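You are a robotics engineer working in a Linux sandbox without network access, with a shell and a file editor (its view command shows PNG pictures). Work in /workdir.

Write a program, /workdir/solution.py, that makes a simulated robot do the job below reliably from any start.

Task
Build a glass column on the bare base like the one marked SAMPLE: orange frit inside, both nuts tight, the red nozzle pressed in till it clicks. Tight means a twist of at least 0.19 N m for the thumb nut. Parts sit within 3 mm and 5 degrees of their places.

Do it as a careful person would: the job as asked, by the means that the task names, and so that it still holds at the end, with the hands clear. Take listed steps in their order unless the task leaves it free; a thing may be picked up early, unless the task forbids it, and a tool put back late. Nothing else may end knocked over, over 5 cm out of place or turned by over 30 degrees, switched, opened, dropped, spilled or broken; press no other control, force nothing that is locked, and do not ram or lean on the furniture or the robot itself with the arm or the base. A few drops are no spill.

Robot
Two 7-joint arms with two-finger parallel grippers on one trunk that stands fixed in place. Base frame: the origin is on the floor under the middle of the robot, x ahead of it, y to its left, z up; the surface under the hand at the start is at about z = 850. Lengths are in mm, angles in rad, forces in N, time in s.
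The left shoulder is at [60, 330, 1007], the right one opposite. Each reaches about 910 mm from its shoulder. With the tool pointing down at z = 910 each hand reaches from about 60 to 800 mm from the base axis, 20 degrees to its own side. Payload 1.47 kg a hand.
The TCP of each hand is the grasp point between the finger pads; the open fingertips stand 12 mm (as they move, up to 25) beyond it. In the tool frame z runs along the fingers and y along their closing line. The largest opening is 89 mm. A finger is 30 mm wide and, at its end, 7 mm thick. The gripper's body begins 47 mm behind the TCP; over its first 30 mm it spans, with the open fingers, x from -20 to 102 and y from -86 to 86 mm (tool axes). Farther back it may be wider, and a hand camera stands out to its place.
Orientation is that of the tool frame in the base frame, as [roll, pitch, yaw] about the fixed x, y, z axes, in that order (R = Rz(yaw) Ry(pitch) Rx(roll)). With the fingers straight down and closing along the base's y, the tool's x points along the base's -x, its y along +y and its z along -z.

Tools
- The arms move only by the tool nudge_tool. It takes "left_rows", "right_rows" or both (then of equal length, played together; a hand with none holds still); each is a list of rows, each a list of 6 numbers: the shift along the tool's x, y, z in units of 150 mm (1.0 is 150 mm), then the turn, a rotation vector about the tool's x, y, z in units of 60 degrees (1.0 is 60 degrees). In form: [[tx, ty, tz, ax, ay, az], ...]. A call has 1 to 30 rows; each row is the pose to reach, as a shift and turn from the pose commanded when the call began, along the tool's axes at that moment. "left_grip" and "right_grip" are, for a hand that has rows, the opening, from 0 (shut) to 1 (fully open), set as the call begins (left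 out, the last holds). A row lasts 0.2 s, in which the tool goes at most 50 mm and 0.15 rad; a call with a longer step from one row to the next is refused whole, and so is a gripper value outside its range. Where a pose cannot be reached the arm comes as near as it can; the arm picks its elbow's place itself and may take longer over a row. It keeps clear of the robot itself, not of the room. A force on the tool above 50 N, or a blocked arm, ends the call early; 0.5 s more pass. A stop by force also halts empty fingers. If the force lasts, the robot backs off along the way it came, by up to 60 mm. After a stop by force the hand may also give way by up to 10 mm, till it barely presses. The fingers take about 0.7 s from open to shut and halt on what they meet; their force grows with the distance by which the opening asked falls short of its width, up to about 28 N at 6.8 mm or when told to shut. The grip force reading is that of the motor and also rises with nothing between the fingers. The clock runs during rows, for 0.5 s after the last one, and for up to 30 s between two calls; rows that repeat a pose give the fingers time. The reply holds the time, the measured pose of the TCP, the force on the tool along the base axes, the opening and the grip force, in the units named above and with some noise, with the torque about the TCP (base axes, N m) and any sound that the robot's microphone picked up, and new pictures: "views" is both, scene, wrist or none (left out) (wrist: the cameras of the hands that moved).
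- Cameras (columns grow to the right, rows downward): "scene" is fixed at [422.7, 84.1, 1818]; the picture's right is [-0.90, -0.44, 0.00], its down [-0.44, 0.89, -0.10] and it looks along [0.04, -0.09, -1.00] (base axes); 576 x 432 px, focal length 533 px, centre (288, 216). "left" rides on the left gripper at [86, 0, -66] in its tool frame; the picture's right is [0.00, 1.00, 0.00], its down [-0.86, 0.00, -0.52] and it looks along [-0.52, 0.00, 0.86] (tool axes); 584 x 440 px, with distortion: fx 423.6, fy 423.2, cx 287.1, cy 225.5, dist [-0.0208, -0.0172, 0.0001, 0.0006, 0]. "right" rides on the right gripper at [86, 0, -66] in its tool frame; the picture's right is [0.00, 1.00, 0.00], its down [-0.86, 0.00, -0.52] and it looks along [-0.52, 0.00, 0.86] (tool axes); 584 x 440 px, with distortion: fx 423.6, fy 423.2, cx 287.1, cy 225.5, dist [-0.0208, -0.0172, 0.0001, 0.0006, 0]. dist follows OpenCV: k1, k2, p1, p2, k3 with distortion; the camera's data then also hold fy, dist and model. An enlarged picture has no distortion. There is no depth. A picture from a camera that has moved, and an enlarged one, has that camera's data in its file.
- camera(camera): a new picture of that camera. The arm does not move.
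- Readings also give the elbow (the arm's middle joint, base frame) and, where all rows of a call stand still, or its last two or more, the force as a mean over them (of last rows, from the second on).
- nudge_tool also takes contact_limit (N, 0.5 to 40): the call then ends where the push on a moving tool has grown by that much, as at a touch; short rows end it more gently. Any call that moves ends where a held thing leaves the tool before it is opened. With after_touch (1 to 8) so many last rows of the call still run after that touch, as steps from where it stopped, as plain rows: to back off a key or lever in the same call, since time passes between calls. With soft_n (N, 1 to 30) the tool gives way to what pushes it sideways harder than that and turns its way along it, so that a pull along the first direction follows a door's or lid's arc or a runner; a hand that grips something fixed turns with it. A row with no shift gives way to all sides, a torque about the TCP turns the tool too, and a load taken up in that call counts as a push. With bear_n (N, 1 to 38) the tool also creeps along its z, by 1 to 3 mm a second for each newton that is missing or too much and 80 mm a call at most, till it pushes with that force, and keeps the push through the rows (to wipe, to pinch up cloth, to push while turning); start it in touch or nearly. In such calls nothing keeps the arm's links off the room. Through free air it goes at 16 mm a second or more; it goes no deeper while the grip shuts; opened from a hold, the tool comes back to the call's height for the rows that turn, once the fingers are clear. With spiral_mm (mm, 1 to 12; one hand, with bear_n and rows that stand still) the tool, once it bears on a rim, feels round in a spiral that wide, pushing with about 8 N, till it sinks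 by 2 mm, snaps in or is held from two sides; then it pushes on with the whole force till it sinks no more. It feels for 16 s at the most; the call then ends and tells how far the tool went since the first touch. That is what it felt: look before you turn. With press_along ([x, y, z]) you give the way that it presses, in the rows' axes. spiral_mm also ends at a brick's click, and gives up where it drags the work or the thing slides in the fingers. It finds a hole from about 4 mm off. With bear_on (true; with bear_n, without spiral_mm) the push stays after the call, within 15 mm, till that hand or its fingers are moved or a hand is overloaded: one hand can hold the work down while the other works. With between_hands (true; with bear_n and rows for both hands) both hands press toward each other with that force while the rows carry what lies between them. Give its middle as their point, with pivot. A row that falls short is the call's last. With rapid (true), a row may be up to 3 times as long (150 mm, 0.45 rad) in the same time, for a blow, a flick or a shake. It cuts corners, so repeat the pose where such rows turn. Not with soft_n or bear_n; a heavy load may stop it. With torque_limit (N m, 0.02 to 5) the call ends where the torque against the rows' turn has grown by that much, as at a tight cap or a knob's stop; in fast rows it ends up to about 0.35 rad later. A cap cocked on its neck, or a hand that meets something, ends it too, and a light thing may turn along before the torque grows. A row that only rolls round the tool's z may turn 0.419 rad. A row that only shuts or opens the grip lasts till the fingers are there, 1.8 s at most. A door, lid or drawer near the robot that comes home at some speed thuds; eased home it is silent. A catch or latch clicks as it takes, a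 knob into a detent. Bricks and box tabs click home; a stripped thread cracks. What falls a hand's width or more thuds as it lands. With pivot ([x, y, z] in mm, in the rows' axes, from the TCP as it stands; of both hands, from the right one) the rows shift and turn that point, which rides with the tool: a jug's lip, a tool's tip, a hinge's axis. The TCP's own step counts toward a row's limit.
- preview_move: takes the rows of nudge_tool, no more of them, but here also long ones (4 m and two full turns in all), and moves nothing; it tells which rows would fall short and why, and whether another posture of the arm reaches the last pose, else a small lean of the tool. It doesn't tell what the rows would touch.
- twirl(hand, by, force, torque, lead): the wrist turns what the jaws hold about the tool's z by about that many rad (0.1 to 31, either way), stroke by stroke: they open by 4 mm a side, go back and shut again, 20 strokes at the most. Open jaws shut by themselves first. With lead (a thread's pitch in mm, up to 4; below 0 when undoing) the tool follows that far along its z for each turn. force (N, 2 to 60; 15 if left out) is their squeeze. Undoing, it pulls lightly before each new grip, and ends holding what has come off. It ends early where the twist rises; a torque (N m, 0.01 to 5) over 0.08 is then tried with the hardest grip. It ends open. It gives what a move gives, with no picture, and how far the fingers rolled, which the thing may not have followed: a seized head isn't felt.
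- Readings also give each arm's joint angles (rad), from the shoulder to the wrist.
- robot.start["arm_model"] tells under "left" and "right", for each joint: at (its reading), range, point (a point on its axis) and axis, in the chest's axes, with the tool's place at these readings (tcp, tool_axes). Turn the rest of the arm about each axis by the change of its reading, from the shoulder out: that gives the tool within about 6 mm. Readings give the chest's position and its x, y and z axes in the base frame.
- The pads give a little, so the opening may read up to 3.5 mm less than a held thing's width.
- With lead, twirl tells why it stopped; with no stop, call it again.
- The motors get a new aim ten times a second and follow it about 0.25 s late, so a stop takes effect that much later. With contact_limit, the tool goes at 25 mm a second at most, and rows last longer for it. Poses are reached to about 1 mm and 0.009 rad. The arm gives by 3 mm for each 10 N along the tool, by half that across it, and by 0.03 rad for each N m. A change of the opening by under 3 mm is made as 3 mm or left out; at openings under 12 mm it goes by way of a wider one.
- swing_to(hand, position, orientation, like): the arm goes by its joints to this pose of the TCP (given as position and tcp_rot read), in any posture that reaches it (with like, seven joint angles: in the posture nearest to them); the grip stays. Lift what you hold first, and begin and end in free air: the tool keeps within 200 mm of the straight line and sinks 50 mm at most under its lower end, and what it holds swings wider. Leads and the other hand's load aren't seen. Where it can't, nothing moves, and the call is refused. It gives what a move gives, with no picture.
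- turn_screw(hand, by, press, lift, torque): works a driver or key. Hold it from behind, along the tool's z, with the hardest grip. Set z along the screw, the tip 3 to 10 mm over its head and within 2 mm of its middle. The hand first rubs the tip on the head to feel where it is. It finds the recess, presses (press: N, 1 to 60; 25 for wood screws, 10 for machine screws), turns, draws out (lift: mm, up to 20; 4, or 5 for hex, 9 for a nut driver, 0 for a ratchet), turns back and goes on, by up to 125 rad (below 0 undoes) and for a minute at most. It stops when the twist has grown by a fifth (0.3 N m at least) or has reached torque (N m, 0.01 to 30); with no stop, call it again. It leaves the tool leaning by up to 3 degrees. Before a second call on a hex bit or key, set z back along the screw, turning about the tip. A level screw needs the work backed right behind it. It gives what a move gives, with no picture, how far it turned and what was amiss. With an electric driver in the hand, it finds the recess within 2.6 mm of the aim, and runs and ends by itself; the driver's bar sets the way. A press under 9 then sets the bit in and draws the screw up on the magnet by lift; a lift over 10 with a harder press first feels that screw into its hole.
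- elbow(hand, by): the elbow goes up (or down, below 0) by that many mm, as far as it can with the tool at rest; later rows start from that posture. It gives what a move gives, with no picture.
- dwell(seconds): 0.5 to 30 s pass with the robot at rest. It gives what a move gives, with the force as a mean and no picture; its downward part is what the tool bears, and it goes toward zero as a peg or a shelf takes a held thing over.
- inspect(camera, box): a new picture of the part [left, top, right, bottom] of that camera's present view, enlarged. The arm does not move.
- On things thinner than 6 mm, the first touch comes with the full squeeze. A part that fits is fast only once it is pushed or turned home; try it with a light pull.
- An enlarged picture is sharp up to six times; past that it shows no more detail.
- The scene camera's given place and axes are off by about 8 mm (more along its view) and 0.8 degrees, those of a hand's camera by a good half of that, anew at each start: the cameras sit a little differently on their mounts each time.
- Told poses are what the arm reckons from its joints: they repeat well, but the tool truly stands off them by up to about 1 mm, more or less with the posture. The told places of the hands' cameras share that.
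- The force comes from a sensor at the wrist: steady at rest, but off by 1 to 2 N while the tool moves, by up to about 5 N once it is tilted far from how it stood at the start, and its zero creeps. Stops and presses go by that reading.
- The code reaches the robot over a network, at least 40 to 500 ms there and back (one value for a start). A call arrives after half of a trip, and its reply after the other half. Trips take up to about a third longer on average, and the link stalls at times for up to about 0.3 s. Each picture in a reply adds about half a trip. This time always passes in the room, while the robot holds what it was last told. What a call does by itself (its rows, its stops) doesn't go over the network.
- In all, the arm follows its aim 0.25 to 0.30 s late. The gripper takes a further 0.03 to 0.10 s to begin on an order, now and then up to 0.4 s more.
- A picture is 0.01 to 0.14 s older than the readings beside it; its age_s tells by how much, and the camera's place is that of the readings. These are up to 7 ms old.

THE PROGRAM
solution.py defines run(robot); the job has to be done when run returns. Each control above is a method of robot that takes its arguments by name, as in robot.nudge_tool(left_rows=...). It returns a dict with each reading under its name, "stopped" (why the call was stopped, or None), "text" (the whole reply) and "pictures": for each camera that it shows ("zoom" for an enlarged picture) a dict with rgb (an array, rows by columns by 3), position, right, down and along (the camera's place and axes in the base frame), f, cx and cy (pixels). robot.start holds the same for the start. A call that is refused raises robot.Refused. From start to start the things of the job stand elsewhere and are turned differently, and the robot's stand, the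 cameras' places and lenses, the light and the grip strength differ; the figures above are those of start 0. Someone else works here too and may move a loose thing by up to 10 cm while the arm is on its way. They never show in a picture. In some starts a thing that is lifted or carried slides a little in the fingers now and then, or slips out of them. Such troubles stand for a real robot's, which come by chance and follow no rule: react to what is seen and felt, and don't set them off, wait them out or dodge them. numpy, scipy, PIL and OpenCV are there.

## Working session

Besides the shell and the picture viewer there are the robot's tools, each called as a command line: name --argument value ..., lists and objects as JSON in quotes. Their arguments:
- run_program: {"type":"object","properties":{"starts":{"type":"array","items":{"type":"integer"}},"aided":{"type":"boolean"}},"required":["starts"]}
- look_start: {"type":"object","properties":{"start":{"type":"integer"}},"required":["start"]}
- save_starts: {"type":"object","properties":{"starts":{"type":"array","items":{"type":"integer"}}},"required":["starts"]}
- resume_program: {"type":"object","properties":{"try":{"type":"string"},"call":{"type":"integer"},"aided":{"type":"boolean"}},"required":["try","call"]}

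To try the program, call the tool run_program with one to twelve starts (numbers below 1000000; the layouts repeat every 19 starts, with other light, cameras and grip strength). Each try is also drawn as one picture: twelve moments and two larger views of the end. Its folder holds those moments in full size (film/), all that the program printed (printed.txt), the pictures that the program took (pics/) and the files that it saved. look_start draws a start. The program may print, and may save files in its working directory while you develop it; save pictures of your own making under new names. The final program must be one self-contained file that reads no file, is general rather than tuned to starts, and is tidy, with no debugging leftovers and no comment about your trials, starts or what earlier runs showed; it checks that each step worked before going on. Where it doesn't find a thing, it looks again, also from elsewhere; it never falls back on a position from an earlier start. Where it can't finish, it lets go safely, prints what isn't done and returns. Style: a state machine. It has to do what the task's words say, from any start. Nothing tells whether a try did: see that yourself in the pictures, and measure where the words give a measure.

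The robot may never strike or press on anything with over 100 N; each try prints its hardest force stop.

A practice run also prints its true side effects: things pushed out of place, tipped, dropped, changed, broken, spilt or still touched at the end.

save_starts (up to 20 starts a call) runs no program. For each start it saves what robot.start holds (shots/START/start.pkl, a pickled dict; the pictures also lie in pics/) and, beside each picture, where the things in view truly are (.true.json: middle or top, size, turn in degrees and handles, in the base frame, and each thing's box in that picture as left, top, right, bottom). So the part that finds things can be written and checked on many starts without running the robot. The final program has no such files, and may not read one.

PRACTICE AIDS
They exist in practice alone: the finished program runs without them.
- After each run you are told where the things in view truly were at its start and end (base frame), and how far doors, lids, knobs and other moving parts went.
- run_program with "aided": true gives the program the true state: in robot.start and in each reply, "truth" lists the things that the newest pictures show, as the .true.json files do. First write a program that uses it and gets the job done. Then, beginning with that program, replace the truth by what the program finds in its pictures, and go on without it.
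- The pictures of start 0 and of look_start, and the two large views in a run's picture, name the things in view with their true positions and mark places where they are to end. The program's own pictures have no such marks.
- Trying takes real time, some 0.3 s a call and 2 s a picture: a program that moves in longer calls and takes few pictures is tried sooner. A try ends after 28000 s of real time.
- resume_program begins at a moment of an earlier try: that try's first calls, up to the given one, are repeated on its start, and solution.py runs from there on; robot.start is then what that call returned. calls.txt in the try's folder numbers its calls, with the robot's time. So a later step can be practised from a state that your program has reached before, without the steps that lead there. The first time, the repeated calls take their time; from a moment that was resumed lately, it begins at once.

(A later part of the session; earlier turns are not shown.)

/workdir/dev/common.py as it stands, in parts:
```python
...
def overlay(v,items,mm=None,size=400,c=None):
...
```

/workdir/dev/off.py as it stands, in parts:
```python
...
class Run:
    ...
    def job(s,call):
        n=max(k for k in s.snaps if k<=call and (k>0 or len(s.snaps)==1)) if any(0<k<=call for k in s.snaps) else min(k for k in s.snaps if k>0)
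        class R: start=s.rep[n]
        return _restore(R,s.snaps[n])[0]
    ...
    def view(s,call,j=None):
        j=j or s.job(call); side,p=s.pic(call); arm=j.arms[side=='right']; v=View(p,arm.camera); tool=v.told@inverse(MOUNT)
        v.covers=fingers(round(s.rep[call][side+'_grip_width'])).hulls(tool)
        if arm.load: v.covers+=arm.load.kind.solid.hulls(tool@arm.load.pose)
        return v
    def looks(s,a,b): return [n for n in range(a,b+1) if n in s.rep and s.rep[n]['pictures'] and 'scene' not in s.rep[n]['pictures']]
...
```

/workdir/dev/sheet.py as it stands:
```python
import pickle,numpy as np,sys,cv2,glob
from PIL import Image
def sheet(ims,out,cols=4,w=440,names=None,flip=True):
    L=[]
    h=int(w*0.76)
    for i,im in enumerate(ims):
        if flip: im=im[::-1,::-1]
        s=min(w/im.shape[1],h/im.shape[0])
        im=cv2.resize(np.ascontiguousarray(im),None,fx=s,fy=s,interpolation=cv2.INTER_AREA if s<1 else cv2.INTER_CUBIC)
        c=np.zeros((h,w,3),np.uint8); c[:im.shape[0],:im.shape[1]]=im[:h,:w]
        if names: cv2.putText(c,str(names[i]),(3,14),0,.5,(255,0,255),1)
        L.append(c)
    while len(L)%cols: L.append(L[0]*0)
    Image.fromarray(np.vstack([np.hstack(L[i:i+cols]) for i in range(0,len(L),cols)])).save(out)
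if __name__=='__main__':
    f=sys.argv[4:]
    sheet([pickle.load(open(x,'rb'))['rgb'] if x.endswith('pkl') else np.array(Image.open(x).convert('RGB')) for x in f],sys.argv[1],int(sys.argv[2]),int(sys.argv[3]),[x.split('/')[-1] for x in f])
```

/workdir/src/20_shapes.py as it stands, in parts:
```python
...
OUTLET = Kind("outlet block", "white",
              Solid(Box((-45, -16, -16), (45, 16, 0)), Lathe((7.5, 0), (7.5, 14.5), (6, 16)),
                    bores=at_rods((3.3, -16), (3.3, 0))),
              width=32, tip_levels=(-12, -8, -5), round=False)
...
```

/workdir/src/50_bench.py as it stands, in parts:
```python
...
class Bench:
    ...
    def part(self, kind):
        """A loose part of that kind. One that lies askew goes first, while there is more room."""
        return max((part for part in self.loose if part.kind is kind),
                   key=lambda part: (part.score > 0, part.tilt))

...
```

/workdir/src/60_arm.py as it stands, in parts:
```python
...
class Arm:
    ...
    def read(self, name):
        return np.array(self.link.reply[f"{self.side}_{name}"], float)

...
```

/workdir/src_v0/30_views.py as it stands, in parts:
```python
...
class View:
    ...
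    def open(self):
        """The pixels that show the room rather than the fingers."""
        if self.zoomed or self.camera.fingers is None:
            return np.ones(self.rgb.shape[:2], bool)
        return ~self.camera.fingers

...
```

```bash
cd /workdir; cat src/60_arm.py; cat dev/lg.py dev/su.py
```

```text
# ---------------------------------------------------------------------------
# The arms.
# ---------------------------------------------------------------------------

FULL_OPENING = 88.9
HOVER = 35.0                            # the hand takes its last look at a part from this far off
GIVE = np.array([0.15, 0.15, 0.3])      # mm for each newton, along the tool's axes


class Setback(Exception):
    """A step did not go as it should."""


def hanging(position, azimuth):
    """The tool pointing down, with its camera on that side."""
    return pose(position, turn(azimuth * Z) @ turn(np.pi * X))


def backed_off(tool, distance=HOVER):
    """The pose after the open fingers have slid off a part by the steepest way."""
    return shifted(tool, distance * unit(Z - tool[2, 1] * tool[:3, 1]))


def looking(target, distance, azimuth, elevation, roll=0.0):
    """The tool pose from which its camera looks at the target."""
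    along = heading(azimuth) * np.cos(elevation) - Z * np.sin(elevation)
    right = turn(roll * along) @ heading(azimuth + np.pi / 2)
    camera = pose(target - distance * along, np.c_[right, np.cross(along, right), along])
    return camera @ inverse(MOUNT)


class Reach:
    """The geometry of an arm, and the posture that suits each pose of its tool.

    Each joint turns the axis of the joint before it into that of the joint after it.
    """

    # The lengths of the upper arm, the forearm and the hand, each with its offset to the side.
    UPPER, FORE, HAND = (293.0, 52.5), (342.5, -77.5), (247.0, -76.0)
    TOO_AWKWARD = 100.0

    def __init__(self, model, chest):
        self.shoulder = np.add(chest, model["point"][0])
        self.senses = np.resize([model["axis"][0][2], 1], 7)    # one arm mirrors the other
        self.limits = np.array(model["range"]).T
        self.limits[:, 5] = -1.3, 2.6                           # beyond, the hand meets the forearm

    @staticmethod
    def limb(size, way, hinge):
        return size[0] * way + size[1] * np.cross(hinge, way)

    def place(self, posture):
        """The tool's pose, and the middles of the forearm's bulges."""
        axes = [Y, Z]
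        for joint in posture * self.senses:
            axes.append(revolve(axes[-2], axes[-1], joint))
        upper_way, elbow_hinge, fore_way, wrist_hinge, way, side = axes[3:]
        elbow = self.shoulder + self.limb(self.UPPER, upper_way, elbow_hinge)
        forearm = self.limb(self.FORE, fore_way, elbow_hinge)
        position = elbow + forearm + self.limb(self.HAND, way, wrist_hinge)
        bulges = np.array([(0.3, -75), (0.3, 75), (0.7, -35), (0.7, 35), (1, -20), (1, 20)])
        return (pose(position, np.c_[np.cross(way, side), -side, way]),
                elbow + bulges @ [forearm, elbow_hinge])

    def postures(self, tool):
        """The elbow-up postures for a pose, or for each of several, and how awkward they are."""
        side, way, position = -tool[..., None, :3, 1], tool[..., None, :3, 2], tool[..., None, :3, 3]
        wrist_hinge = revolve(side, way, np.arange(-165, 166, 6) * DEG)
        span = position - self.limb(self.HAND, way, wrist_hinge) - self.shoulder
        stretch, toward = length(span), unit(span)
        upper, fore = np.hypot(*self.UPPER), np.hypot(*self.FORE)
        rise, dip = (np.arccos(np.clip((stretch ** 2 + a ** 2 - b ** 2) / (2 * stretch * a), -1, 1))
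                     + np.arctan(abs(size[1] / size[0]))
                     for a, b, size in ((upper, fore, self.UPPER), (fore, upper, self.FORE)))
        across = np.cross(wrist_hinge, toward)
        sine = dot(wrist_hinge, toward) / np.tan(dip) / np.maximum(length(across), 1e-6)
        upward = np.sign(across[..., 2])
        over = revolve(upward[..., None] * unit(across), toward, upward * np.arcsin(np.clip(sine, -1, 1)))
        elbow_hinge = np.cross(over, toward)
        upper_way, fore_way = revolve(toward, elbow_hinge, -rise), revolve(toward, elbow_hinge, dip)
        shoulder_hinge = unit(np.cross(Z, upper_way))
        shoulder_hinge *= np.sign(dot(shoulder_hinge, elbow_hinge))[..., None]
        axes = (Y, Z, shoulder_hinge, upper_way, elbow_hinge, fore_way, wrist_hinge, way, side)
        joints = np.stack([angle_about(axis, a, b) for a, axis, b in zip(axes, axes[1:], axes[2:])], -1)
        room = np.minimum(joints - self.limits[0], self.limits[1] - joints)
        room[..., 3] = np.minimum(upper + fore + 6 - stretch, stretch - 230) / 100
        swivel = angle(elbow_hinge, np.cross(Z, toward))
        strain = (3 * (np.maximum(0.9 - room, 0) ** 2).sum(-1) + swivel ** 2
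                  + joints[..., 2::2] ** 2 @ [0.5, 0.1, 0.1])
        faults = np.maximum([abs(sine) - 0.95, 0.15 - room.min(-1), swivel - 0.8], 0).sum(0)
        return joints * self.senses, strain + self.TOO_AWKWARD * (np.sign(faults) + faults)

    def posture(self, tool):
        postures, strains = self.postures(tool)
        return postures[strains.argmin()]

    def strain(self, tool):
        """How awkward a pose is, or each of several; infinite if it is out of reach."""
        lean, least = angle(tool[..., :3, 2], -Z), self.postures(tool)[1].min(-1)
        return np.where((lean < 100 * DEG) & (least < self.TOO_AWKWARD), least + 1.5 * lean, np.inf)

    def eased(self, tool):
        """The pose, leaning away from the shoulder as far as it must to be in reach."""
        axis = unit(np.cross(tool[:3, 2], tool[:3, 3] - self.shoulder))
        leaning = (nudged(tool, np.r_[0, 0, 0, lean * DEG * axis]) for lean in range(45))
        return next((tool for tool in leaning if self.strain(tool) < np.inf), tool)


class Link:
    """The robot, with its latest readings and the sounds that it has heard."""

    def __init__(self, robot):
        self.robot, self.reply, self.heard = robot, robot.start, ""

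    def call(self, control, **arguments):
        try:
            self.reply = getattr(self.robot, control)(**arguments)
        except self.robot.Refused as refusal:
            raise Setback(f"the robot refused a call: {refusal}") from refusal
        self.heard += str(self.reply.get("heard", ""))


class Arm:
    def __init__(self, link, side, bench):
        self.link, self.side, self.bench = link, side, bench
        self.reach = Reach(link.reply["arm_model"][side], link.reply["chest position"])
        self.sign = np.sign(self.reach.shoulder[1])
        self.camera = Camera()
        self.offset = np.zeros(3)   # from the told TCP to where the camera's told place puts it
        self.load = None

    def read(self, name):
        return np.array(self.link.reply[f"{self.side}_{name}"], float)

    @property
    def pose(self):
        rotation = Rotation.from_euler("xyz", self.read("tcp_rot")).as_matrix()
        return pose(self.read("position") + self.offset, rotation)

    @property
    def posture(self):
        return self.read("joint angles")

    @property
    def opening(self):
        return float(self.read("grip_width"))

    @property
    def force(self):
        return self.read("ft_force")

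    def bulk(self, tool, opening, load=None):
        """Points on the outside of the hand, its load and the forearm."""
        bulges = self.reach.place(self.reach.posture(tool))[1]
        points = [apply(tool, hand(round(opening)).skin), *bulges[:, None] + BULGE.corners]
        if load:
            points.append(apply(tool @ load.pose, load.kind.solid.skin))
        return np.vstack(points)

    def raised(self, tool, opening, load):
        """The pose straight above at which the hand and its load are clear of everything."""
        return shifted(tool, max(self.bench.skyline.lift(self.bulk(tool, opening, load)), 0) * Z)

    def nudge(self, steps, **options):
        """Play poses given in the present tool frame. Tells whether a limit asked for ended it."""
        rows = [np.r_[step[:3, 3] / 150, turn_vector(step[:3, :3]) / (60 * DEG)].tolist()
                for step in steps]
        self.link.call("nudge_tool", **{f"{self.side}_rows": rows}, **options)
        return bool(self.link.reply["stopped"])

    def follow(self, corners, step, **options):
        """Go from pose to pose in straight lines. Tells whether the hand was stopped."""
        poses = [self.pose]
        for corner in corners:
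            start, whole = poses[-1], step_between(poses[-1], corner)
            count = int(max(length(whole[:3]) / step, length(whole[3:]) / 0.14)) + 1
            poses += [nudged(start, share * whole) for share in np.arange(1, count + 1) / count]
        stopped = any(self.nudge(inverse(self.pose) @ poses[first:first + 30], **options)
                      for first in range(1, len(poses), 30))
        miss = step_between(self.pose, poses[-1])
        if not stopped and (length(miss[:3]) > 10 or length(miss[3:]) > 0.1):
            raise Setback(f"the {self.side} hand fell short of a pose")
        return stopped

    def move(self, *corners, step=40, **options):
        if self.follow(corners, step, **options):
            raise Setback(f"the {self.side} hand was {self.link.reply['stopped']}")

    def creep(self, target):
        """Move slowly where room is tight; nothing should be touched."""
        self.move(target, step=10, contact_limit=5)

    def feel(self, target, force=3.0):
        """Move toward a pose in short steps. Tells whether something was touched."""
        step = max(length(target[:3, 3] - self.pose[:3, 3]) / 29, 1.5)
        return self.follow([target], step, contact_limit=force)

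    def shift(self, by):
        self.nudge([pose(by @ self.pose[:3, :3])] * 2)

    def settle(self, target):
        """Aim again till the hand stands well over the pose. Small steps tend to overshoot."""
        for _ in range(4):
            miss = step_between(self.pose, target)
            if length(miss[:2]) < 0.4 and abs(miss[2]) < 1.5 and length(miss[3:]) < 0.01:
                break
            self.creep(nudged(self.pose, miss * (0.6 if length(miss[:3]) < 2 else 1)))

    def free_way(self, tool, opening):
        """Points that the hand passes on its way to and from a pose."""
        return np.vstack([self.bulk(shifted(tool, 1.5 * Z), opening), self.bulk(backed_off(tool), opening)])

    def rise(self):
        """Go straight up into free air."""
        above = self.raised(self.pose, self.opening, self.load)
        if above[2, 3] > self.pose[2, 3] + 3:
            self.move(self.reach.eased(above), step=12)

    def way_to(self, posture):
        """The poses that the joints pass on their way to a posture, but high enough to be free."""
        way = np.array([self.reach.place(between)[0] for between in np.linspace(self.posture, posture, 9)])
        heights = way[:, 2, 3]
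        lifts = [self.bench.skyline.lift(self.bulk(tool, self.opening, self.load)) for tool in way]
        sag = np.linspace(heights[0], heights[-1], len(way)) - heights
        way[:, 2, 3] = np.maximum(heights, max(heights + lifts) + max(sag))
        return list(map(self.reach.eased, way))

    def swing(self, posture):
        first, *_, last = self.way_to(posture)
        if first[2, 3] > self.pose[2, 3] + 6:
            self.move(first, step=24)
        self.link.call("swing_to", hand=self.side, position=last[:3, 3].tolist(), like=posture.tolist(),
                       orientation=Rotation.from_matrix(last[:3, :3]).as_euler("xyz").tolist())
        if self.link.reply["stopped"]:
            raise Setback(f"the {self.side} hand was {self.link.reply['stopped']}")

    def travel(self, target):
        """Go over everything on the bench to a pose, or to free air above it.

        Swinging by the joints keeps the elbow up. A load is carried slowly ahead of each swing.
        """
        self.rise()
        start, end = self.posture, self.reach.posture(self.reach.eased(target))
        legs = int(max(abs(end - start) / [0.7, 0.7, 1, 1, 1, 1, 1.6 if self.load else 6])) + 1
        for posture in np.linspace(start, end, legs + 1)[1:]:
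            if self.load:
                self.move(*self.way_to(posture)[::2], step=24)
            self.swing(posture)

    def park(self):
        place = hanging(self.reach.shoulder + [160, 220 * self.sign, 145], 0)
        if length(flat(place[:3, 3] - self.pose[:3, 3])) > 20:
            self.travel(place)

    def grip(self, opening):
        """Closing fingers overshoot, so they are given time to come to rest."""
        self.nudge([np.eye(4)] * (4 if opening < self.opening else 1),
                   **{f"{self.side}_grip": float(np.clip(opening / FULL_OPENING, 0, 1))})

    def bear(self, force, **options):
        """Push straight down."""
        self.nudge([np.eye(4)] * 4, bear_n=force, press_along=(-self.pose[2, :3]).tolist(), **options)

    def relax(self, idle_force):
        """Give way to what pushes on the hand, so that it doesn't jump when the fingers open."""
        axes = self.pose[:3, :3]
        push = (self.force - idle_force) @ axes
        if length(push) > 2:
            self.shift(axes @ (GIVE * push))

    def look(self):
        self.nudge([np.eye(4)], views="wrist")
        view = View(self.link.reply["pictures"][self.side], self.camera)
        tool = view.told @ inverse(MOUNT)
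        self.offset = tool[:3, 3] - self.read("position")
        view.covers = fingers(round(self.opening)).hulls(tool)
        if self.load:
            view.covers += self.load.kind.solid.hulls(tool @ self.load.pose)
        return view
"""lg.py RUN from to [all]"""
import sys,glob
for l in open(glob.glob(f'/workdir/runs/{sys.argv[1]}/log.txt')[0]):
    w=l.split()
    if w and w[0].isdigit() and int(sys.argv[2])<=int(w[0])<=int(sys.argv[3]) and (len(sys.argv)>4 or w[2]!='.'):
        print(' '.join(w).replace('nudge ','').replace("'contact_limit'",'cl').replace('the force on the tool changed by as much as was asked','TOUCH').replace("'",'')[:260])
"""su.py RUNGLOB [p] : setbacks (and plans)"""
import sys,glob,re
for f in sorted(sum((glob.glob(f'/workdir/runs/{g}/log.txt') for g in sys.argv[1].split(',')),[]),key=lambda f:int(re.findall(r'start(\d+)',f)[0])):
    out=[];last=None
    for l in open(f):
        w=l.split()
        if len(w)>3 and (w[2]=='!!' or (len(sys.argv)>2 and w[2]=='plan')):
            t=' '.join(w[3:]).replace('the ','').replace('; commanded pose is now measured one','').replace('force on tool changed by as much as was asked','TOUCH')
            t=re.sub(r'hand was stopped in row \d+ \(\w+ hand\)','',t)[:75]
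            if t==last: out[-1]+='+'
            else: out.append(f'{w[0]} {t}')
            last=t
    print(f.split('/')[-2][4:],w[1] if len(w)>1 else '','s:',' | '.join(out[:14]))
```

```bash
cd /workdir; python3 dev/lg.py 028_start6 60 95 a; python3 dev/su.py '028_start1,028_start6,028_start12' p
```

```text
60 145 . r 1 {cl: 5} p [719.3, -52.5, 889.5] F [-0.8, 0.1, -0.2] Mz -0.04 w 42.4 0.0
61 146 . r 1 {cl: 5} p [719.3, -52.5, 889.6] F [-0.6, 0.0, -0.1] Mz -0.03 w 42.4 0.0
62 148 . r 7 {cl: 3.0} p [719.9, -52.0, 878.7] F [-0.9, -0.1, 0.1] Mz -0.04 w 42.0 0.0
63 150 . r 4 {right_grip: 0.28} p [719.9, -51.9, 879.0] F [-1.0, 0.1, 0.8] Mz -0.04 w 26.4 2.6
64 153 . r 4 {cl: 5} p [720.2, -51.3, 914.3] F [-0.2, -0.2, 0.0] Mz 0.0 w 26.4 2.7
65 154 . r 1 {views: wrist} p [720.2, -51.3, 914.1] F [-0.1, -0.1, 0.2] Mz 0.0 w 26.4 2.9
65 154 hand seal ring [-11.5 0. 23. ] moved [-0.3 0. -0.3] pitch -0.1 s 0.58 err [ 0.5 0.3 -1.1] ttilt 0
65 154 PLAN 0
65 154 plan right seal ring direct pitch 20 [-11.5 0. 23. ]
65 154 INSERT 0
66 158 . r 12 p [719.5, -51.6, 1053.8] F [-0.3, -0.5, -0.6] Mz 0.01 w 26.4 2.5
67 161 . r 9 p [725.9, -117.5, 1059.1] F [-0.2, -0.4, -0.2] Mz 0.02 w 26.4 3.3
68 162 . swing r 0 p [727.1, -117.4, 1055.4] F [-0.3, -0.2, -0.3] Mz 0.01 w 26.4 2.6
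69 165 . r 9 p [713.0, -216.3, 1067.3] F [-0.5, 0.0, -0.2] Mz 0.02 w 26.4 3.0
70 166 . swing r 0 p [715.2, -215.3, 1069.9] F [-0.3, 0.1, -0.5] Mz 0.01 w 26.4 2.4
71 167 . r 1 {views: wrist} p [715.1, -215.2, 1069.8] F [-0.3, -0.2, -0.5] Mz 0.03 w 26.4 3.1
72 170 . r 9 p [654.0, -282.9, 1126.0] F [-0.4, 0.2, 0.0] Mz 0.02 w 26.4 3.0
73 172 . swing r 0 p [655.1, -282.9, 1055.9] F [0.1, -0.4, 0.0] Mz 0.02 w 26.4 2.4
74 173 . r 1 {views: wrist} p [655.1, -282.5, 1055.8] F [-0.3, -0.2, 0.1] Mz 0.03 w 26.4 2.1
74 173 hand seal ring [-11.7 0.1 22.9] moved [-0.1 0.1 -0.1] pitch -0.3 s 0.58 err [ 0.2 0.5 -1.6] ttilt 1
74 173 part outlet block [ 683.1 -247.3 866.2] tilt 0.0 s 0.53 raw 0.53 err [1.1 0.7 0.2] ttilt 0
75 175 . r 5 p [683.7, -249.3, 1054.6] F [-0.4, -0.4, -0.1] Mz 0.04 w 26.4 2.7
76 176 . swing r 0 p [685.7, -248.8, 1055.2] F [-0.6, 0.2, 0.0] Mz 0.03 w 26.4 2.2
77 183 . r 14 {cl: 5} p [684.2, -249.8, 921.2] F [-0.1, -0.3, -0.4] Mz 0.03 w 26.4 2.9
78 184 . r 1 {views: wrist} p [684.1, -249.8, 921.3] F [-0.3, -0.2, -0.2] Mz 0.03 w 26.4 2.6
78 184 hand seal ring [-11.7 0.2 22.9] moved [-0. 0. -0.] pitch -0.0 s 0.57 err [ 0.5 0.9 -0.9] ttilt 1
78 184 part outlet block [ 683.1 -247.3 866.2] tilt 0.0 s 0.54 raw 0.54 err [1.1 0.7 0.2] ttilt 0
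79 185 . r 1 {cl: 5} p [684.0, -249.1, 915.6] F [-0.6, 0.1, 0.3] Mz 0.03 w 26.4 3.2
80 188 . r 7 {cl: 3.0} p [683.4, -249.0, 907.6] F [-0.5, 0.0, -0.3] Mz 0.02 w 26.4 1.9 row 7 (right hand): TOUCH
81 190 . r 10 {cl: 4} p [683.5, -249.3, 903.1] F [-0.3, -0.3, 1.3] Mz 0.03 w 26.4 2.3 row 4 (right hand): the held thing left the tool
82 191 . r 7 {cl: 6} p [683.6, -249.1, 902.2] F [-0.5, 0.2, 0.7] Mz 0.02 w 27.2 5.0 row 5 (right hand): TOUCH
83 193 . r 1 {right_grip: 0.47} p [683.6, -249.2, 902.1] F [-0.3, 0.2, -0.2] Mz 0.02 w 42.0 0.1
84 195 . r 4 {cl: 5} p [683.3, -249.4, 937.9] F [-0.3, -0.5, -0.5] Mz 0.03 w 42.0 0.1
85 198 . r 10 p [682.7, -249.1, 1051.9] F [-0.4, 0.1, -0.7] Mz 0.03 w 42.0 0.2
85 198 CHECK 0
86 199 . r 1 p [681.5, -249.4, 1059.4] F [-0.6, 0.0, -0.5] Mz 0.03 w 42.0 0.0
87 202 . swing r 0 p [616.7, -276.1, 1060.2] F [0.0, 0.0, 0.2] Mz 0.03 w 42.0 0.0
88 204 . r 1 {right_grip: 1.0} p [616.7, -276.1, 1060.1] F [-0.3, -0.3, 0.2] Mz 0.03 w 88.4 0.1
89 205 . r 1 {views: wrist} p [616.7, -276.1, 1060.0] F [-0.3, -0.2, 0.2] Mz 0.03 w 88.4 0.0
90 207 . swing r 0 p [650.6, -312.1, 1048.8] F [-0.2, 0.1, 0.4] Mz 0.01 w 88.4 0.1
91 208 . r 1 {views: wrist} p [650.5, -312.4, 1048.8] F [0.0, -0.1, 0.3] Mz 0.01 w 88.4 0.0
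91 208 part outlet block [ 682.2 -246.8 866.2] tilt 0.0 s 0.00 raw 0.24 err [1.2 0.2 0.2] ttilt 0
91 208 !! CHECK: the outlet block is not where it was
91 208 RECOVER 0
91 208 PLAN 0
91 208 SEARCH 0
92 212 . swing r 0 p [453.6, -516.9, 1139.9] F [-0.7, -0.4, 0.0] Mz 0.02 w 88.4 0.1
93 214 . swing r 0 p [219.9, -550.0, 1151.7] F [-0.3, -0.2, -0.6] Mz 0.02 w 88.4 0.1
94 217 . swing l 0 p [405.0, 391.4, 1161.2] F [0.0, 0.2, 0.2] Mz 0.0 w 88.8 0.1
95 219 . swing l 0 p [423.7, 93.3, 1149.9] F [-0.1, 0.0, 0.0] Mz 0.0 w 88.8 0.0
start1 1492 s: 53 right seal ring direct pitch 0 [-0. 0. 22.3] | 67 right seal ring direct pitch 0 [-1.5 0. 21.8] | 91 CHECK: seal ring does not sit in its place | 91 right outlet block direct pitch 0 [ 0. -0. 16.6] | 104 right outlet block direct pitch 0 [-0.1 -0.1 16.3] | 134 CHECK: seal ring does not sit in its place | 185 PLAN: there is no safe way to move seal ring++++++++++ | 633 Not done: seal ring not fitted, glass tube not fitted, frit not fitted, inl
start6 1299 s: 50 right seal ring direct pitch 20 [-11.3 0. 23.4] | 65 right seal ring direct pitch 20 [-11.5 0. 23. ] | 91 CHECK: outlet block is not where it was | 141 SEARCH: outlet block is nowhere to be seen++++++++++ | 590 Not done: outlet block not fitted, seal ring not fitted, glass tube not fit
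start12 1228 s: 48 right seal ring direct pitch 0 [-0. 0. 22.3] | 60 right seal ring direct pitch -1 [-0.3 -0.1 22.3] | 82 right outlet block direct pitch 0 [ 0. -0. 16.6] | 92 right outlet block direct pitch 1 [-0.1 0. 17.2] | 124 right glass tube direct pitch 0 [-0. 0. 39.9] | 137 right glass tube direct pitch 1 [-0. -0. 40.3] | 161 right frit direct pitch 0 [-0. 0. 23.5] | 174 right frit direct pitch -0 [ 0.4 -0. 23.1] | 201 right inlet block direct pitch 0 [-0. 0. 23.6] | 213 right inlet block direct pitch 1 [ 0.2 0. 23.1] | 241 right thumb nut direct pitch 0 [-0. 0. 20.9] | 252 right thumb nut direct pitch -0 [ 0.2 0. 21.4] | 298 right thumb nut direct pitch 0 [-0. 0. 20.9] | 309 right thumb nut direct pitch 0 [-0. 0.1 21.3]
```

```bash
cd /workdir; cat dev/hooks.py dev/off.py dev/common.py
```

```text
# ===== DEV HOOKS =====
import pickle as _pk, time as _time, traceback as _tb
np.set_printoptions(precision=1, suppress=True, linewidth=200)
_NAMES={'column base':BASE,'outlet block':OUTLET,'seal ring':RING,'column tube':TUBE,'frit':FRIT,'inlet block':INLET,'thumb nut':NUT,'inlet nozzle':NOZZLE,'column parts board':BOARD}
_CAP=1700
class _Dev:
    n=0; replies=[]; truth=None; clock=0; snaps={}; lines=[]; job=None; echo=False
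def _log(*a):
    s=f'{_Dev.n:3d} {_Dev.clock:5.0f} '+' '.join(map(str,a)); _Dev.lines.append(s)
    if _Dev.echo: _print(s)
_print=print
def print(*a):
    _log('!!',*a)
    if not _Dev.echo and not str(a[0]).split(':')[0].isupper(): _print(f'[{_Dev.n}]',str(a[0])[-200:] if 'CAP' not in str(a[0]) else 'CAP')
class _Rec:
    def __init__(s,r): s.r=r; s.start=r.start; s.Refused=r.Refused; s.keep(r.start,'start',{})
    def keep(s,rep,name,kw):
        d={k:v for k,v in rep.items() if k!='pictures'}; d['pictures']={c:{k:v for k,v in p.items() if k!='rgb'} for c,p in (rep.get('pictures') or {}).items()}
        _Dev.replies.append((_Dev.n,name,kw,d)); _Dev.clock=rep.get('clock',_Dev.clock)
        if rep.get('pictures'): _Dev.truth=rep.get('truth')
    def __getattr__(s,name):
        def f(**kw):
            _Dev.n+=1
            if _Dev.clock>_CAP: raise RuntimeError('CAP')
            rep=getattr(s.r,name)(**kw); s.keep(rep,name,kw)
            h=kw.get('hand') or ('left' if 'left_rows' in kw else 'right')
            o={k:(round(v,2) if isinstance(v,float) else v) for k,v in kw.items() if not k.endswith('_rows') and k not in('press_along','hand','position','orientation','like')}
            ex={a[-22:]:b for a,b in rep.items() if not a.startswith(('left_','right_','chest','clock','text','pictures','truth','stopped','right joints','left joints','taken','hardest','stops','force stops'))}
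            if h+'_position' in rep: _log('   .',name[:5],h[0],len(kw.get(h+'_rows',[])),o or '','p',rep[h+'_position'],'F',rep[h+'_ft_force'],'Mz',rep[h+'_wrist_torque'][2],'w',rep[h+'_grip_width'],rep[h+'_grasp_force'],(rep['stopped'] or '').split(';')[0][10:],ex or '')
            return rep
        return f
def _err(kind,mid):
    c=[np.array(t['centre'],float)-(70*Z if kind is BASE else 0) for t in _Dev.truth or [] if _NAMES.get(t['name']) is kind]
    if not c: return ''
    i=int(np.argmin([length(x-mid) for x in c])); t=[t for t in _Dev.truth if _NAMES.get(t['name']) is kind][i]
    return f"err {mid-c[i]} ttilt {t.get('tilt')}"
def _wrap(cls,name,after):
    f=getattr(cls,name)
    def g(self,*a,**k):
        r=f(self,*a,**k); after(self,r,*a); return r
    setattr(cls,name,g)
def _th(t): return f'{t.kind.name} {t.middle} tilt {t.tilt/DEG:.1f} s {t.score:.2f}'
_wrap(Bench,'sight_base',lambda b,r,v:_log(' base',len(v),_th(b.base),f'yaw {azimuth_of(b.base.pose[:3,0])/DEG:.1f}',_err(BASE,b.base.middle)))
_wrap(Bench,'map_clutter',lambda b,r,v:_log(' stock level',round(b.level,1),'edge',b.near_edge,'|',' | '.join(_th(t) for t in [b.base,b.sample,b.board]+b.loose)))
_wrap(Bench,'sight_part',lambda b,r,t,v:_log(' part',_th(t),f'raw {edge_support(t.kind.solid,t.pose,v[-1:]):.2f}',_err(t.kind,t.middle)))
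_fih=fit_in_hand
def fit_in_hand(load,view,*a):
    r=_fih(load,view,*a); d=step_between(load.pose,r.pose); _log(' hand',r.kind.name,r.middle,'moved',d[:3],f'pitch {d[4]/DEG:.1f} s {r.score:.2f}',_err(r.kind,apply(view.told@inverse(MOUNT),r.middle))); return r
_foc=fit_on_host
def fit_on_host(f,base,views):
    r=_foc(f,base,views); _log(' check',_th(r),'off',apply(inverse(base),r.middle)-f.seat,_err(r.kind,r.middle)); return r
class _P(_pk.Pickler):
    def persistent_id(s,o):
        if isinstance(o,Kind): return 'K'+o.name
        if isinstance(o,Fitting): return 'F%d'%(*FITTINGS,RING_ON_OUTLET).index(o)
        if isinstance(o,Link): return 'L'
        if isinstance(o,(Relief,Planner,View)): return 'N'
        if isinstance(o,type) and globals().get(o.__name__) is o: return 'C'+o.__name__
class _U(_pk.Unpickler):
    def persistent_load(s,i): return {'K':lambda:[k for k in _NAMES.values() if k.name==i[1:]][0],'F':lambda:(*FITTINGS,RING_ON_OUTLET)[int(i[1:])],'L':lambda:s.link,'N':lambda:None,'C':lambda:globals()[i[1:]]}[i[0]]()
def _snap(j,state):
    import io,zlib; b=io.BytesIO(); _P(b).dump((state.name,j.__dict__)); _Dev.snaps.setdefault(_Dev.n,zlib.compress(b.getvalue(),1))
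def _restore(robot,blob):
    import io,zlib; j=ColumnBuilder.__new__(ColumnBuilder); u=_U(io.BytesIO(zlib.decompress(blob))); u.link=Link(robot); name,d=u.load(); j.placed=False; j.fitting=FITTINGS[0]; j.insertions=0; j.__dict__.update(d)
    j.bench.skyline=j.bench.relief(); j.bench.__dict__.setdefault('mishaps',[])
    for a in j.arms:
        if not hasattr(a.reach,'senses'): a.reach=Reach(_S0['arm_model'][a.side],_S0['chest position'])
    if j.part and len(j.bench.fitted)<8: j.planner=Planner(j.bench,j.arms,j.part,j.fitting)
    return j,State[name]
_step=ColumnBuilder.step
def _stepper(j,state):
    _snap(j,state); _log(state.name,len(j.bench.fitted)); r=_step(j,state)
    if state is State.PLAN and r in(State.PICK,State.INSERT,State.SET_DOWN):
        t=j.transfer; u=t.load.pose[:3,2]; _log(' plan',t.arm.side,t.load.kind.name,'direct' if t.direct else f'relay {t.goal[:3,3]} {t.goal[2,2]:.0f}',f'pitch {np.arctan2(u[0],-u[2])/DEG:.0f}',t.load.middle)
    return r
ColumnBuilder.step=_stepper
_RESUME=None
_MODES={}
def _scatter(j):
    rng=np.random.default_rng(int(j.bench.base.middle[0]))
    for part in list(j.bench.loose):
        try:
            j.part=part; P=j.planner=Planner(j.bench,j.arms,part,j.fitting); S=variants(part.kind,part.pose); j.transfer=P.best(S,S,False)
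            if not j.transfer: continue
            j.pick(); a=j.arm; spot=P.free_spots[0]+rng.uniform(-25,25,3)*(X+Y)
            T=pose(spot+a.pose[:3,3]-apply(a.pose,a.load.middle),a.pose[:3,:3])
            for _ in range(99):
                G=nudged(T,np.r_[0,0,150,rng.uniform(20,60)*DEG*heading(rng.uniform(0,7))])
                if a.reach.strain(shifted(G,60*Z))<9: break
            a.travel(G); way=heading(rng.uniform(0,7))@a.pose[:3,:3]; part.pose=a.pose@a.load.pose; a.load=None
            a.nudge([pose(k*20*way) for k in (1,2,3)],**{a.side+'_grip':1.0}); _log(' dropped',part.kind.name,part.middle); part.pose=pose(flat(part.middle)+860*Z); part.score=1
        except Setback as e: print('scatter',e); j.arm.load=None; j.arm.rise()
def run(robot):
    t0=_time.time(); _Dev.n=_RESUME[0] if _RESUME else 0; _Dev.replies=[]; _Dev.snaps={}; _Dev.lines=[]
    robot=_Rec(robot)
    try:
        j,state=_restore(robot,_RESUME[1]) if _RESUME else (ColumnBuilder(robot),State.SURVEY); _Dev.job=j
        if _MODES.get(tuple(robot.start['left_position']))=='scatter': j.step(state); _scatter(j); state=State.SEARCH
        while state is not State.DONE: state=j.step(state)
    except Exception: print(_tb.format_exc()[-900:])
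    finally:
        if not _Dev.echo:
            _pk.dump((_Dev.replies,_Dev.snaps),open('rec.pkl','wb')); open('log.txt','w').write('\n'.join(_Dev.lines)+'\n')
            _print('real',round(_time.time()-t0),'cpu',round(_time.process_time()))
"""Offline access to a recorded run."""
exec(open('/workdir/dev/common.py').read())
exec(open('/workdir/dev/hooks.py').read()); print=_print
_S0=pickle.load(open('/workdir/shots/0/start.pkl','rb'))
class Run:
    def __init__(s,name):
        s.dir=glob.glob(f'/workdir/runs/{name}')[0]; r,s.snaps=pickle.load(open(s.dir+'/rec.pkl','rb')); s.rep={n:d for n,_,_,d in r}; s.calls={n:(a,k) for n,a,k,_ in r}
        F=sorted(glob.glob(s.dir+'/pics/*.png'),key=lambda f:int(f.split('/')[-1].split('_')[0])); N=[n for n,a,_,d in r if d['pictures'] and a!='start']; s.files=dict(zip(N[::-1],F[::-1]))
    def job(s,call):
        n=max(k for k in s.snaps if k<=call and (k>0 or len(s.snaps)==1)) if any(0<k<=call for k in s.snaps) else min(k for k in s.snaps if k>0)
        class R: start=s.rep[n]
        return _restore(R,s.snaps[n])[0]
    def pic(s,call):
        side,p=next(iter(s.rep[call]['pictures'].items())); return side,dict(p,rgb=np.array(Image.open(s.files[call]).convert('RGB')))
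    def view(s,call,j=None):
        j=j or s.job(call); side,p=s.pic(call); arm=j.arms[side=='right']; v=View(p,arm.camera); tool=v.told@inverse(MOUNT)
        v.covers=fingers(round(s.rep[call][side+'_grip_width'])).hulls(tool)
        if arm.load: v.covers+=arm.load.kind.solid.hulls(tool@arm.load.pose)
        return v
    def looks(s,a,b): return [n for n in range(a,b+1) if n in s.rep and s.rep[n]['pictures'] and 'scene' not in s.rep[n]['pictures']]
def support_image(v,so,T,mm=None,size=500,c=None):
    c=T[:3,3] if c is None else c; mm=mm or so.radius*1.25
    r=mm/v.pixel_mm(c); uv=v.project(c); k=size/2/r
    M=np.array([[k,0,size/2-k*uv[0]],[0,k,size*.38-k*uv[1]]])
    im=cv2.warpAffine(v.rgb,M,(size,int(size*.76)),flags=cv2.INTER_CUBIC)
    P,D=visible_edges(so,T,v); w=match_edges(v,P,D,T,.6).weights*len(P); px=v.project(apply(T,P))
    for p,a,sh in zip(px@M[:,:2].T+M[:,2],w,v.shows(px)):
        if abs(p).max()<5000 and sh: cv2.circle(im,tuple(int(round(x*16)) for x in p),16,(0,255,0) if a>.4 else (255,0,255),-1,cv2.LINE_AA,4)
    return im
import glob,pickle,sys,time
sys.path.insert(0,'/workdir/dev')
for _f in sorted(glob.glob('/workdir/src/*.py')): exec(compile(open(_f).read(),_f,'exec'))
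from sheet import sheet
from PIL import Image
np.set_printoptions(precision=2,suppress=True,linewidth=170)
NAMES={'column base':BASE,'outlet block':OUTLET,'seal ring':RING,'column tube':TUBE,'frit':FRIT,'inlet block':INLET,'thumb nut':NUT,'inlet nozzle':NOZZLE,'column parts board':BOARD}
def load_survey(f):
    S=pickle.load(open(f,'rb')); cams={h:Camera() for h in('left','right','scene')}
    V=[]; truth={}; other={}
    for s in S:
        v=View(s,cams[s['side']]); v.side=s['side']; v.reading=s.get('reading'); V.append(v); v.pic=s
        if v.side!='scene': v.covers=fingers(88.9).hulls(v.told@inverse(MOUNT))
        for t in s['truth'] or []:
            if t['name'] in NAMES:
                c=np.array(t['centre'],float)
                if t['name']=='column base': c[2]=857
                truth[t['name'],tuple(c)]=dict(t,centre=c,kind=NAMES[t['name']])
            elif 'centre' in t and 'size' in t: other[t['name'],tuple(t['centre'])]=t
    return cams,V,list(truth.values()),list(other.values())
def overlay(v,items,mm=None,size=400,c=None):
    c=items[0][1][:3,3] if c is None else c; mm=mm or items[0][0].radius*1.25
    r=mm/v.pixel_mm(c); uv=v.project(c); k=size/2/r
    M=np.array([[k,0,size/2-k*uv[0]],[0,k,size*.38-k*uv[1]]])
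    im=cv2.warpAffine(v.rgb,M,(size,int(size*.76)),flags=cv2.INTER_CUBIC)
    for so,T in items:
        for p in v.project(apply(T,visible_edges(so,T,v)[0]))@M[:,:2].T+M[:,2]:
            if abs(p).max()<5000: cv2.circle(im,tuple(int(round(x*16)) for x in p),10,(0,255,0),-1,cv2.LINE_AA,4)
    return im
def calibrated(f,b=None):
    cams,V,truth,other=load_survey(f); b=b or Bench(); C,b.level,b.near_edge,T=pickle.load(open(f.replace('survey','cal'),'rb'))
    for h in C: cams[h].__dict__.update(C[h])
    for t,(p,s) in zip([b.base,b.board]+b.loose,T): t.pose,t.score=p,s
    return b,V[:-1],truth,other
def relief_image(b,other=()):
    r=b.relief(); im=cv2.applyColorMap(np.uint8(np.clip(r.heights[...,1]-850,0,255)),cv2.COLORMAP_TURBO)[...,::-1].copy()
    for t in other:
        c=Relief.GRID.cells(np.array(t['centre'],float))[::-1]; cv2.circle(im,tuple(map(int,c)),int(min(t['size'][:2])/2),(255,255,255),2); cv2.putText(im,str(int(t['centre'][2]+t['size'][2]/2-850)),tuple(map(int,c)),0,.9,(255,255,255),2)
    return im[100:800,50:1200]
```

```bash
cd /workdir; python3 dev/lg.py 028_start1 62 92 a;  python3 dev/lg.py 028_start7 63 94 a | grep -v swing; cat > /tmp/a.py <<'E'
exec(open('/workdir/dev/off.py').read())
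ims=[]
for name,calls in (('028_start6',(78,89,91)),('028_start1',None)):
    R=Run(name)
    calls=calls or R.looks(76,91)[-3:]
    for c in calls:
        j=R.job(c); v=R.view(c,j)
        o=j.bench.part(OUTLET)
        ims.append(overlay(v,[],mm=50,size=480,c=o.middle+15*Z))
sheet(ims,'/workdir/v/a.png',3,480)
E
python3 /tmp/a.py
```

```text
62 142 . r 1 {cl: 5} p [704.1, -88.0, 886.3] F [0.0, -0.3, -0.2] Mz 0.0 w 42.0 0.0
63 143 . r 1 {cl: 5} p [704.1, -88.8, 886.2] F [0.2, -0.4, -0.2] Mz -0.01 w 42.0 0.0
64 145 . r 7 {cl: 3.0} p [704.7, -88.5, 875.6] F [0.2, -0.1, -0.1] Mz 0.0 w 42.0 0.1
65 147 . r 4 {right_grip: 0.28} p [705.0, -88.5, 876.4] F [1.4, -0.8, 2.0] Mz 0.0 w 26.4 2.5
66 149 . r 4 {cl: 5} p [704.8, -88.5, 910.5] F [0.2, -0.4, -0.2] Mz 0.0 w 26.4 2.5
67 150 . r 1 {views: wrist} p [704.9, -88.5, 910.6] F [0.1, -0.2, -0.3] Mz -0.01 w 26.4 1.6
67 150 hand seal ring [-1.5 0. 21.8] moved [-1. 0. -1.] pitch -0.1 s 0.68 err [ 0.7 -3.4 -1. ] ttilt 4
67 150 PLAN 0
67 150 plan right seal ring direct pitch 0 [-1.5 0. 21.8]
67 150 INSERT 0
68 154 . r 12 p [705.8, -88.9, 1049.4] F [-0.1, 0.0, -0.7] Mz -0.01 w 26.4 2.6
69 156 . r 9 p [634.2, -192.5, 1054.4] F [0.3, -0.2, -0.4] Mz 0.01 w 26.4 2.5
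70 158 . swing r 0 p [636.1, -193.6, 1051.4] F [0.1, 0.0, -0.2] Mz 0.0 w 26.4 2.4
71 160 . r 11 p [488.2, -309.8, 1052.2] F [0.0, -0.5, -0.2] Mz 0.01 w 26.4 2.2
72 162 . swing r 0 p [489.4, -310.2, 1052.4] F [0.2, -0.3, -0.1] Mz -0.01 w 26.4 2.1
73 163 . r 1 {views: wrist} p [489.5, -310.7, 1051.3] F [0.3, -0.3, -0.1] Mz 0.0 w 26.4 1.7
74 165 . r 6 p [466.9, -397.5, 1052.1] F [0.2, -0.3, -0.2] Mz -0.01 w 26.4 2.4
75 166 . swing r 0 p [468.4, -397.9, 1050.7] F [0.1, -0.3, -0.2] Mz -0.01 w 26.4 2.1
76 167 . r 1 {views: wrist} p [468.2, -398.0, 1050.8] F [0.0, -0.2, -0.1] Mz 0.0 w 26.4 2.0
76 167 hand seal ring [-1.6 0. 21.7] moved [-0.1 -0. -0.1] pitch -0.2 s 0.62 err [-0.9 -0.5 -0.3] ttilt 4
76 167 part outlet block [ 477.6 -354.3 866.1] tilt 0.0 s 0.60 raw 0.60 err [ 1.6 -1.3 0.1] ttilt 0
77 170 . r 5 p [478.0, -354.3, 1051.4] F [0.1, -0.1, -0.2] Mz 0.0 w 26.4 2.0
78 171 . swing r 0 p [479.4, -355.1, 1051.9] F [0.2, -0.1, -0.2] Mz -0.01 w 26.4 2.2
79 177 . r 14 {cl: 5} p [477.5, -352.2, 917.0] F [0.2, -0.2, 0.0] Mz 0.0 w 26.4 2.5
80 178 . r 1 {views: wrist} p [477.6, -352.2, 917.3] F [0.3, -0.2, -0.1] Mz -0.01 w 26.4 2.0
80 178 hand seal ring [-1.6 0. 21.7] moved [-0. 0. 0.] pitch -0.2 s 0.65 err [-0.6 -0.7 -1.1] ttilt 4
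80 178 part outlet block [ 477.4 -354.3 866.1] tilt 0.0 s 0.61 raw 0.61 err [ 1.4 -1.3 0.1] ttilt 0
81 179 . r 1 {cl: 5} p [477.2, -353.6, 911.4] F [0.3, -0.2, -0.1] Mz 0.0 w 26.4 2.1
82 181 . r 6 {cl: 3.0} p [477.6, -354.1, 903.2] F [0.5, -0.5, 0.6] Mz -0.01 w 25.5 1.6 row 6 (right hand): the held thing left the tool
83 184 . r 10 {cl: 4} p [478.1, -354.0, 891.9] F [0.3, -0.4, 0.6] Mz -0.01 w 25.5 0.9 row 10 (right hand): TOUCH
84 186 . r 1 {right_grip: 0.47} p [478.0, -354.1, 891.9] F [0.2, -0.1, 0.1] Mz -0.01 w 41.6 0.1
85 188 . r 4 {cl: 5} p [477.4, -353.8, 927.3] F [0.1, -0.3, -0.3] Mz -0.01 w 41.6 0.0
86 191 . r 11 p [477.4, -353.8, 1048.3] F [0.1, -0.3, -0.4] Mz 0.0 w 41.6 0.0
86 191 CHECK 0
87 193 . swing r 0 p [510.1, -420.1, 1049.7] F [0.3, -0.1, 0.1] Mz -0.01 w 41.6 0.1
88 194 . r 1 {right_grip: 1.0} p [509.5, -420.0, 1049.5] F [0.2, -0.2, -0.3] Mz -0.01 w 88.9 0.1
89 195 . r 1 {views: wrist} p [509.5, -419.9, 1049.5] F [0.1, -0.1, -0.3] Mz 0.0 w 88.9 0.0
90 197 . swing r 0 p [544.1, -383.4, 1048.5] F [0.4, 0.0, -0.2] Mz 0.0 w 88.9 0.1
91 198 . r 1 {views: wrist} p [544.0, -383.4, 1048.4] F [0.1, -0.3, -0.1] Mz 0.0 w 88.9 0.0
91 198 part outlet block [ 477.8 -354. 866.1] tilt 0.0 s 0.53 raw 0.53 err [ 1.8 -1. 0.1] ttilt 0
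91 198 check seal ring [ 478.9 -354.1 870.4] tilt 0.0 s 0.31 off [ 0.7 -0.8 0.3] err [ -0.1 -0.1 -10.6] ttilt 34
91 198 !! CHECK: the seal ring does not sit in its place
91 198 RECOVER 0
91 198 PLAN 0
91 198 plan right outlet block direct pitch 0 [ 0. -0. 16.6]
91 198 PICK 0
92 201 . swing r 0 p [477.5, -353.9, 1042.7] F [0.1, -0.3, -0.2] Mz 0.0 w 88.9 0.1
63 140 . r 1 {cl: 5} p [431.2, 7.3, 887.2] F [0.1, -0.2, 0.0] Mz -0.01 w 42.0 0.0
64 141 . r 1 {cl: 5} p [429.8, 8.3, 887.1] F [0.3, 0.1, 0.0] Mz 0.0 w 42.0 0.1
65 143 . r 7 {cl: 3.0} p [430.7, 8.0, 876.9] F [0.2, -0.2, 0.3] Mz -0.01 w 42.0 0.1
66 145 . r 4 {right_grip: 0.28} p [430.7, 7.8, 876.8] F [0.2, -0.1, 0.2] Mz -0.01 w 25.6 1.2
67 147 . r 4 {cl: 5} p [430.9, 7.9, 912.4] F [0.1, 0.0, 0.0] Mz 0.0 w 25.6 1.5
68 148 . r 1 {views: wrist} p [431.0, 7.9, 912.2] F [0.3, -0.1, 0.1] Mz -0.01 w 25.6 2.3
68 148 hand seal ring [-0.3 0.1 22. ] moved [-0.1 0.1 -0.1] pitch 0.7 s 0.51 err [-0.4 0.3 -0.9] ttilt 1
68 148 PLAN 0
68 148 plan right seal ring direct pitch -1 [-0.3 0.1 22. ]
68 148 INSERT 0
69 152 . r 12 p [431.0, 7.0, 1051.7] F [0.0, -0.2, 0.1] Mz -0.01 w 25.6 1.5
70 154 . r 9 p [481.4, -151.9, 1050.8] F [0.1, -0.3, 0.1] Mz 0.0 w 25.6 1.0
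72 158 . r 9 p [457.7, -309.4, 1052.1] F [0.3, 0.0, 0.0] Mz 0.0 w 25.6 1.3
74 161 . r 1 {views: wrist} p [457.2, -310.9, 1051.1] F [0.1, -0.3, 0.6] Mz 0.0 w 25.6 1.3
75 163 . r 5 p [436.3, -397.3, 1052.4] F [0.4, 0.0, -0.1] Mz 0.01 w 25.6 1.4
77 165 . r 1 {views: wrist} p [436.0, -398.4, 1051.3] F [0.1, -0.1, 0.0] Mz 0.01 w 25.6 0.7
77 165 hand seal ring [-0.3 -0. 22.1] moved [ 0. -0.1 0. ] pitch 0.2 s 0.50 err [-0.4 -0.1 -1. ] ttilt 1
77 165 part outlet block [ 446.1 -355.3 865.4] tilt 0.0 s 0.56 raw 0.56 err [-0.9 -0.3 -0.6] ttilt 0
78 167 . r 5 p [447.7, -354.8, 1052.4] F [0.4, 0.1, 0.1] Mz 0.0 w 25.6 0.9
80 174 . r 14 {cl: 5} p [447.4, -355.2, 918.8] F [0.1, 0.0, 0.2] Mz 0.01 w 25.6 1.8
81 175 . r 1 {views: wrist} p [447.4, -355.2, 919.1] F [0.1, -0.1, 0.3] Mz 0.01 w 25.6 1.1
81 175 hand seal ring [-0.3 -0.1 22.1] moved [-0. -0.1 -0. ] pitch 0.1 s 0.55 err [ 0.2 -0.5 -1. ] ttilt 1
81 175 part outlet block [ 446.2 -355.5 865.4] tilt 0.0 s 0.56 raw 0.56 err [-0.8 -0.5 -0.6] ttilt 0
82 177 . r 1 {cl: 5} p [447.6, -355.0, 912.2] F [0.3, 0.0, 0.2] Mz 0.0 w 25.6 0.9
83 179 . r 6 {cl: 3.0} p [446.9, -354.6, 903.6] F [0.2, -0.1, 0.1] Mz 0.0 w 25.6 0.9
84 182 . r 10 {cl: 4} p [447.4, -354.6, 891.1] F [0.4, -0.3, 1.0] Mz -0.01 w 26.0 1.8 row 10 (right hand): TOUCH
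85 184 . r 1 {right_grip: 0.47} p [447.3, -354.5, 891.1] F [0.3, 0.0, 0.3] Mz 0.01 w 41.6 0.0
86 186 . r 4 {cl: 5} p [447.3, -354.5, 926.0] F [0.1, -0.2, 0.2] Mz -0.01 w 41.6 0.1
87 189 . r 11 p [447.7, -354.9, 1049.2] F [0.1, 0.3, 0.4] Mz 0.0 w 41.6 0.1
87 189 CHECK 0
90 193 . r 1 {right_grip: 1.0} p [518.2, -366.5, 1051.7] F [0.1, -0.1, 0.4] Mz 0.01 w 88.7 0.1
91 194 . r 1 {views: wrist} p [518.2, -366.5, 1051.7] F [0.2, -0.1, 0.1] Mz 0.0 w 88.7 0.0
94 199 . r 1 {views: wrist} p [508.1, -317.6, 1047.8] F [0.3, -0.1, 0.2] Mz 0.01 w 88.7 0.1
94 199 part outlet block [ 446.7 -354.5 865.4] tilt 0.0 s 0.54 raw 0.54 err [-0.3 0.5 -0.6] ttilt 0
94 199 check seal ring [ 446.1 -354.6 869.4] tilt 0.0 s 0.62 off [-0.3 0.6 -0. ] err [-0.9 0.4 -0.6] ttilt 0
94 199 PLAN 0
94 199 plan right outlet block direct pitch 0 [ 0. -0. 16.6]
94 199 PICK 0
```

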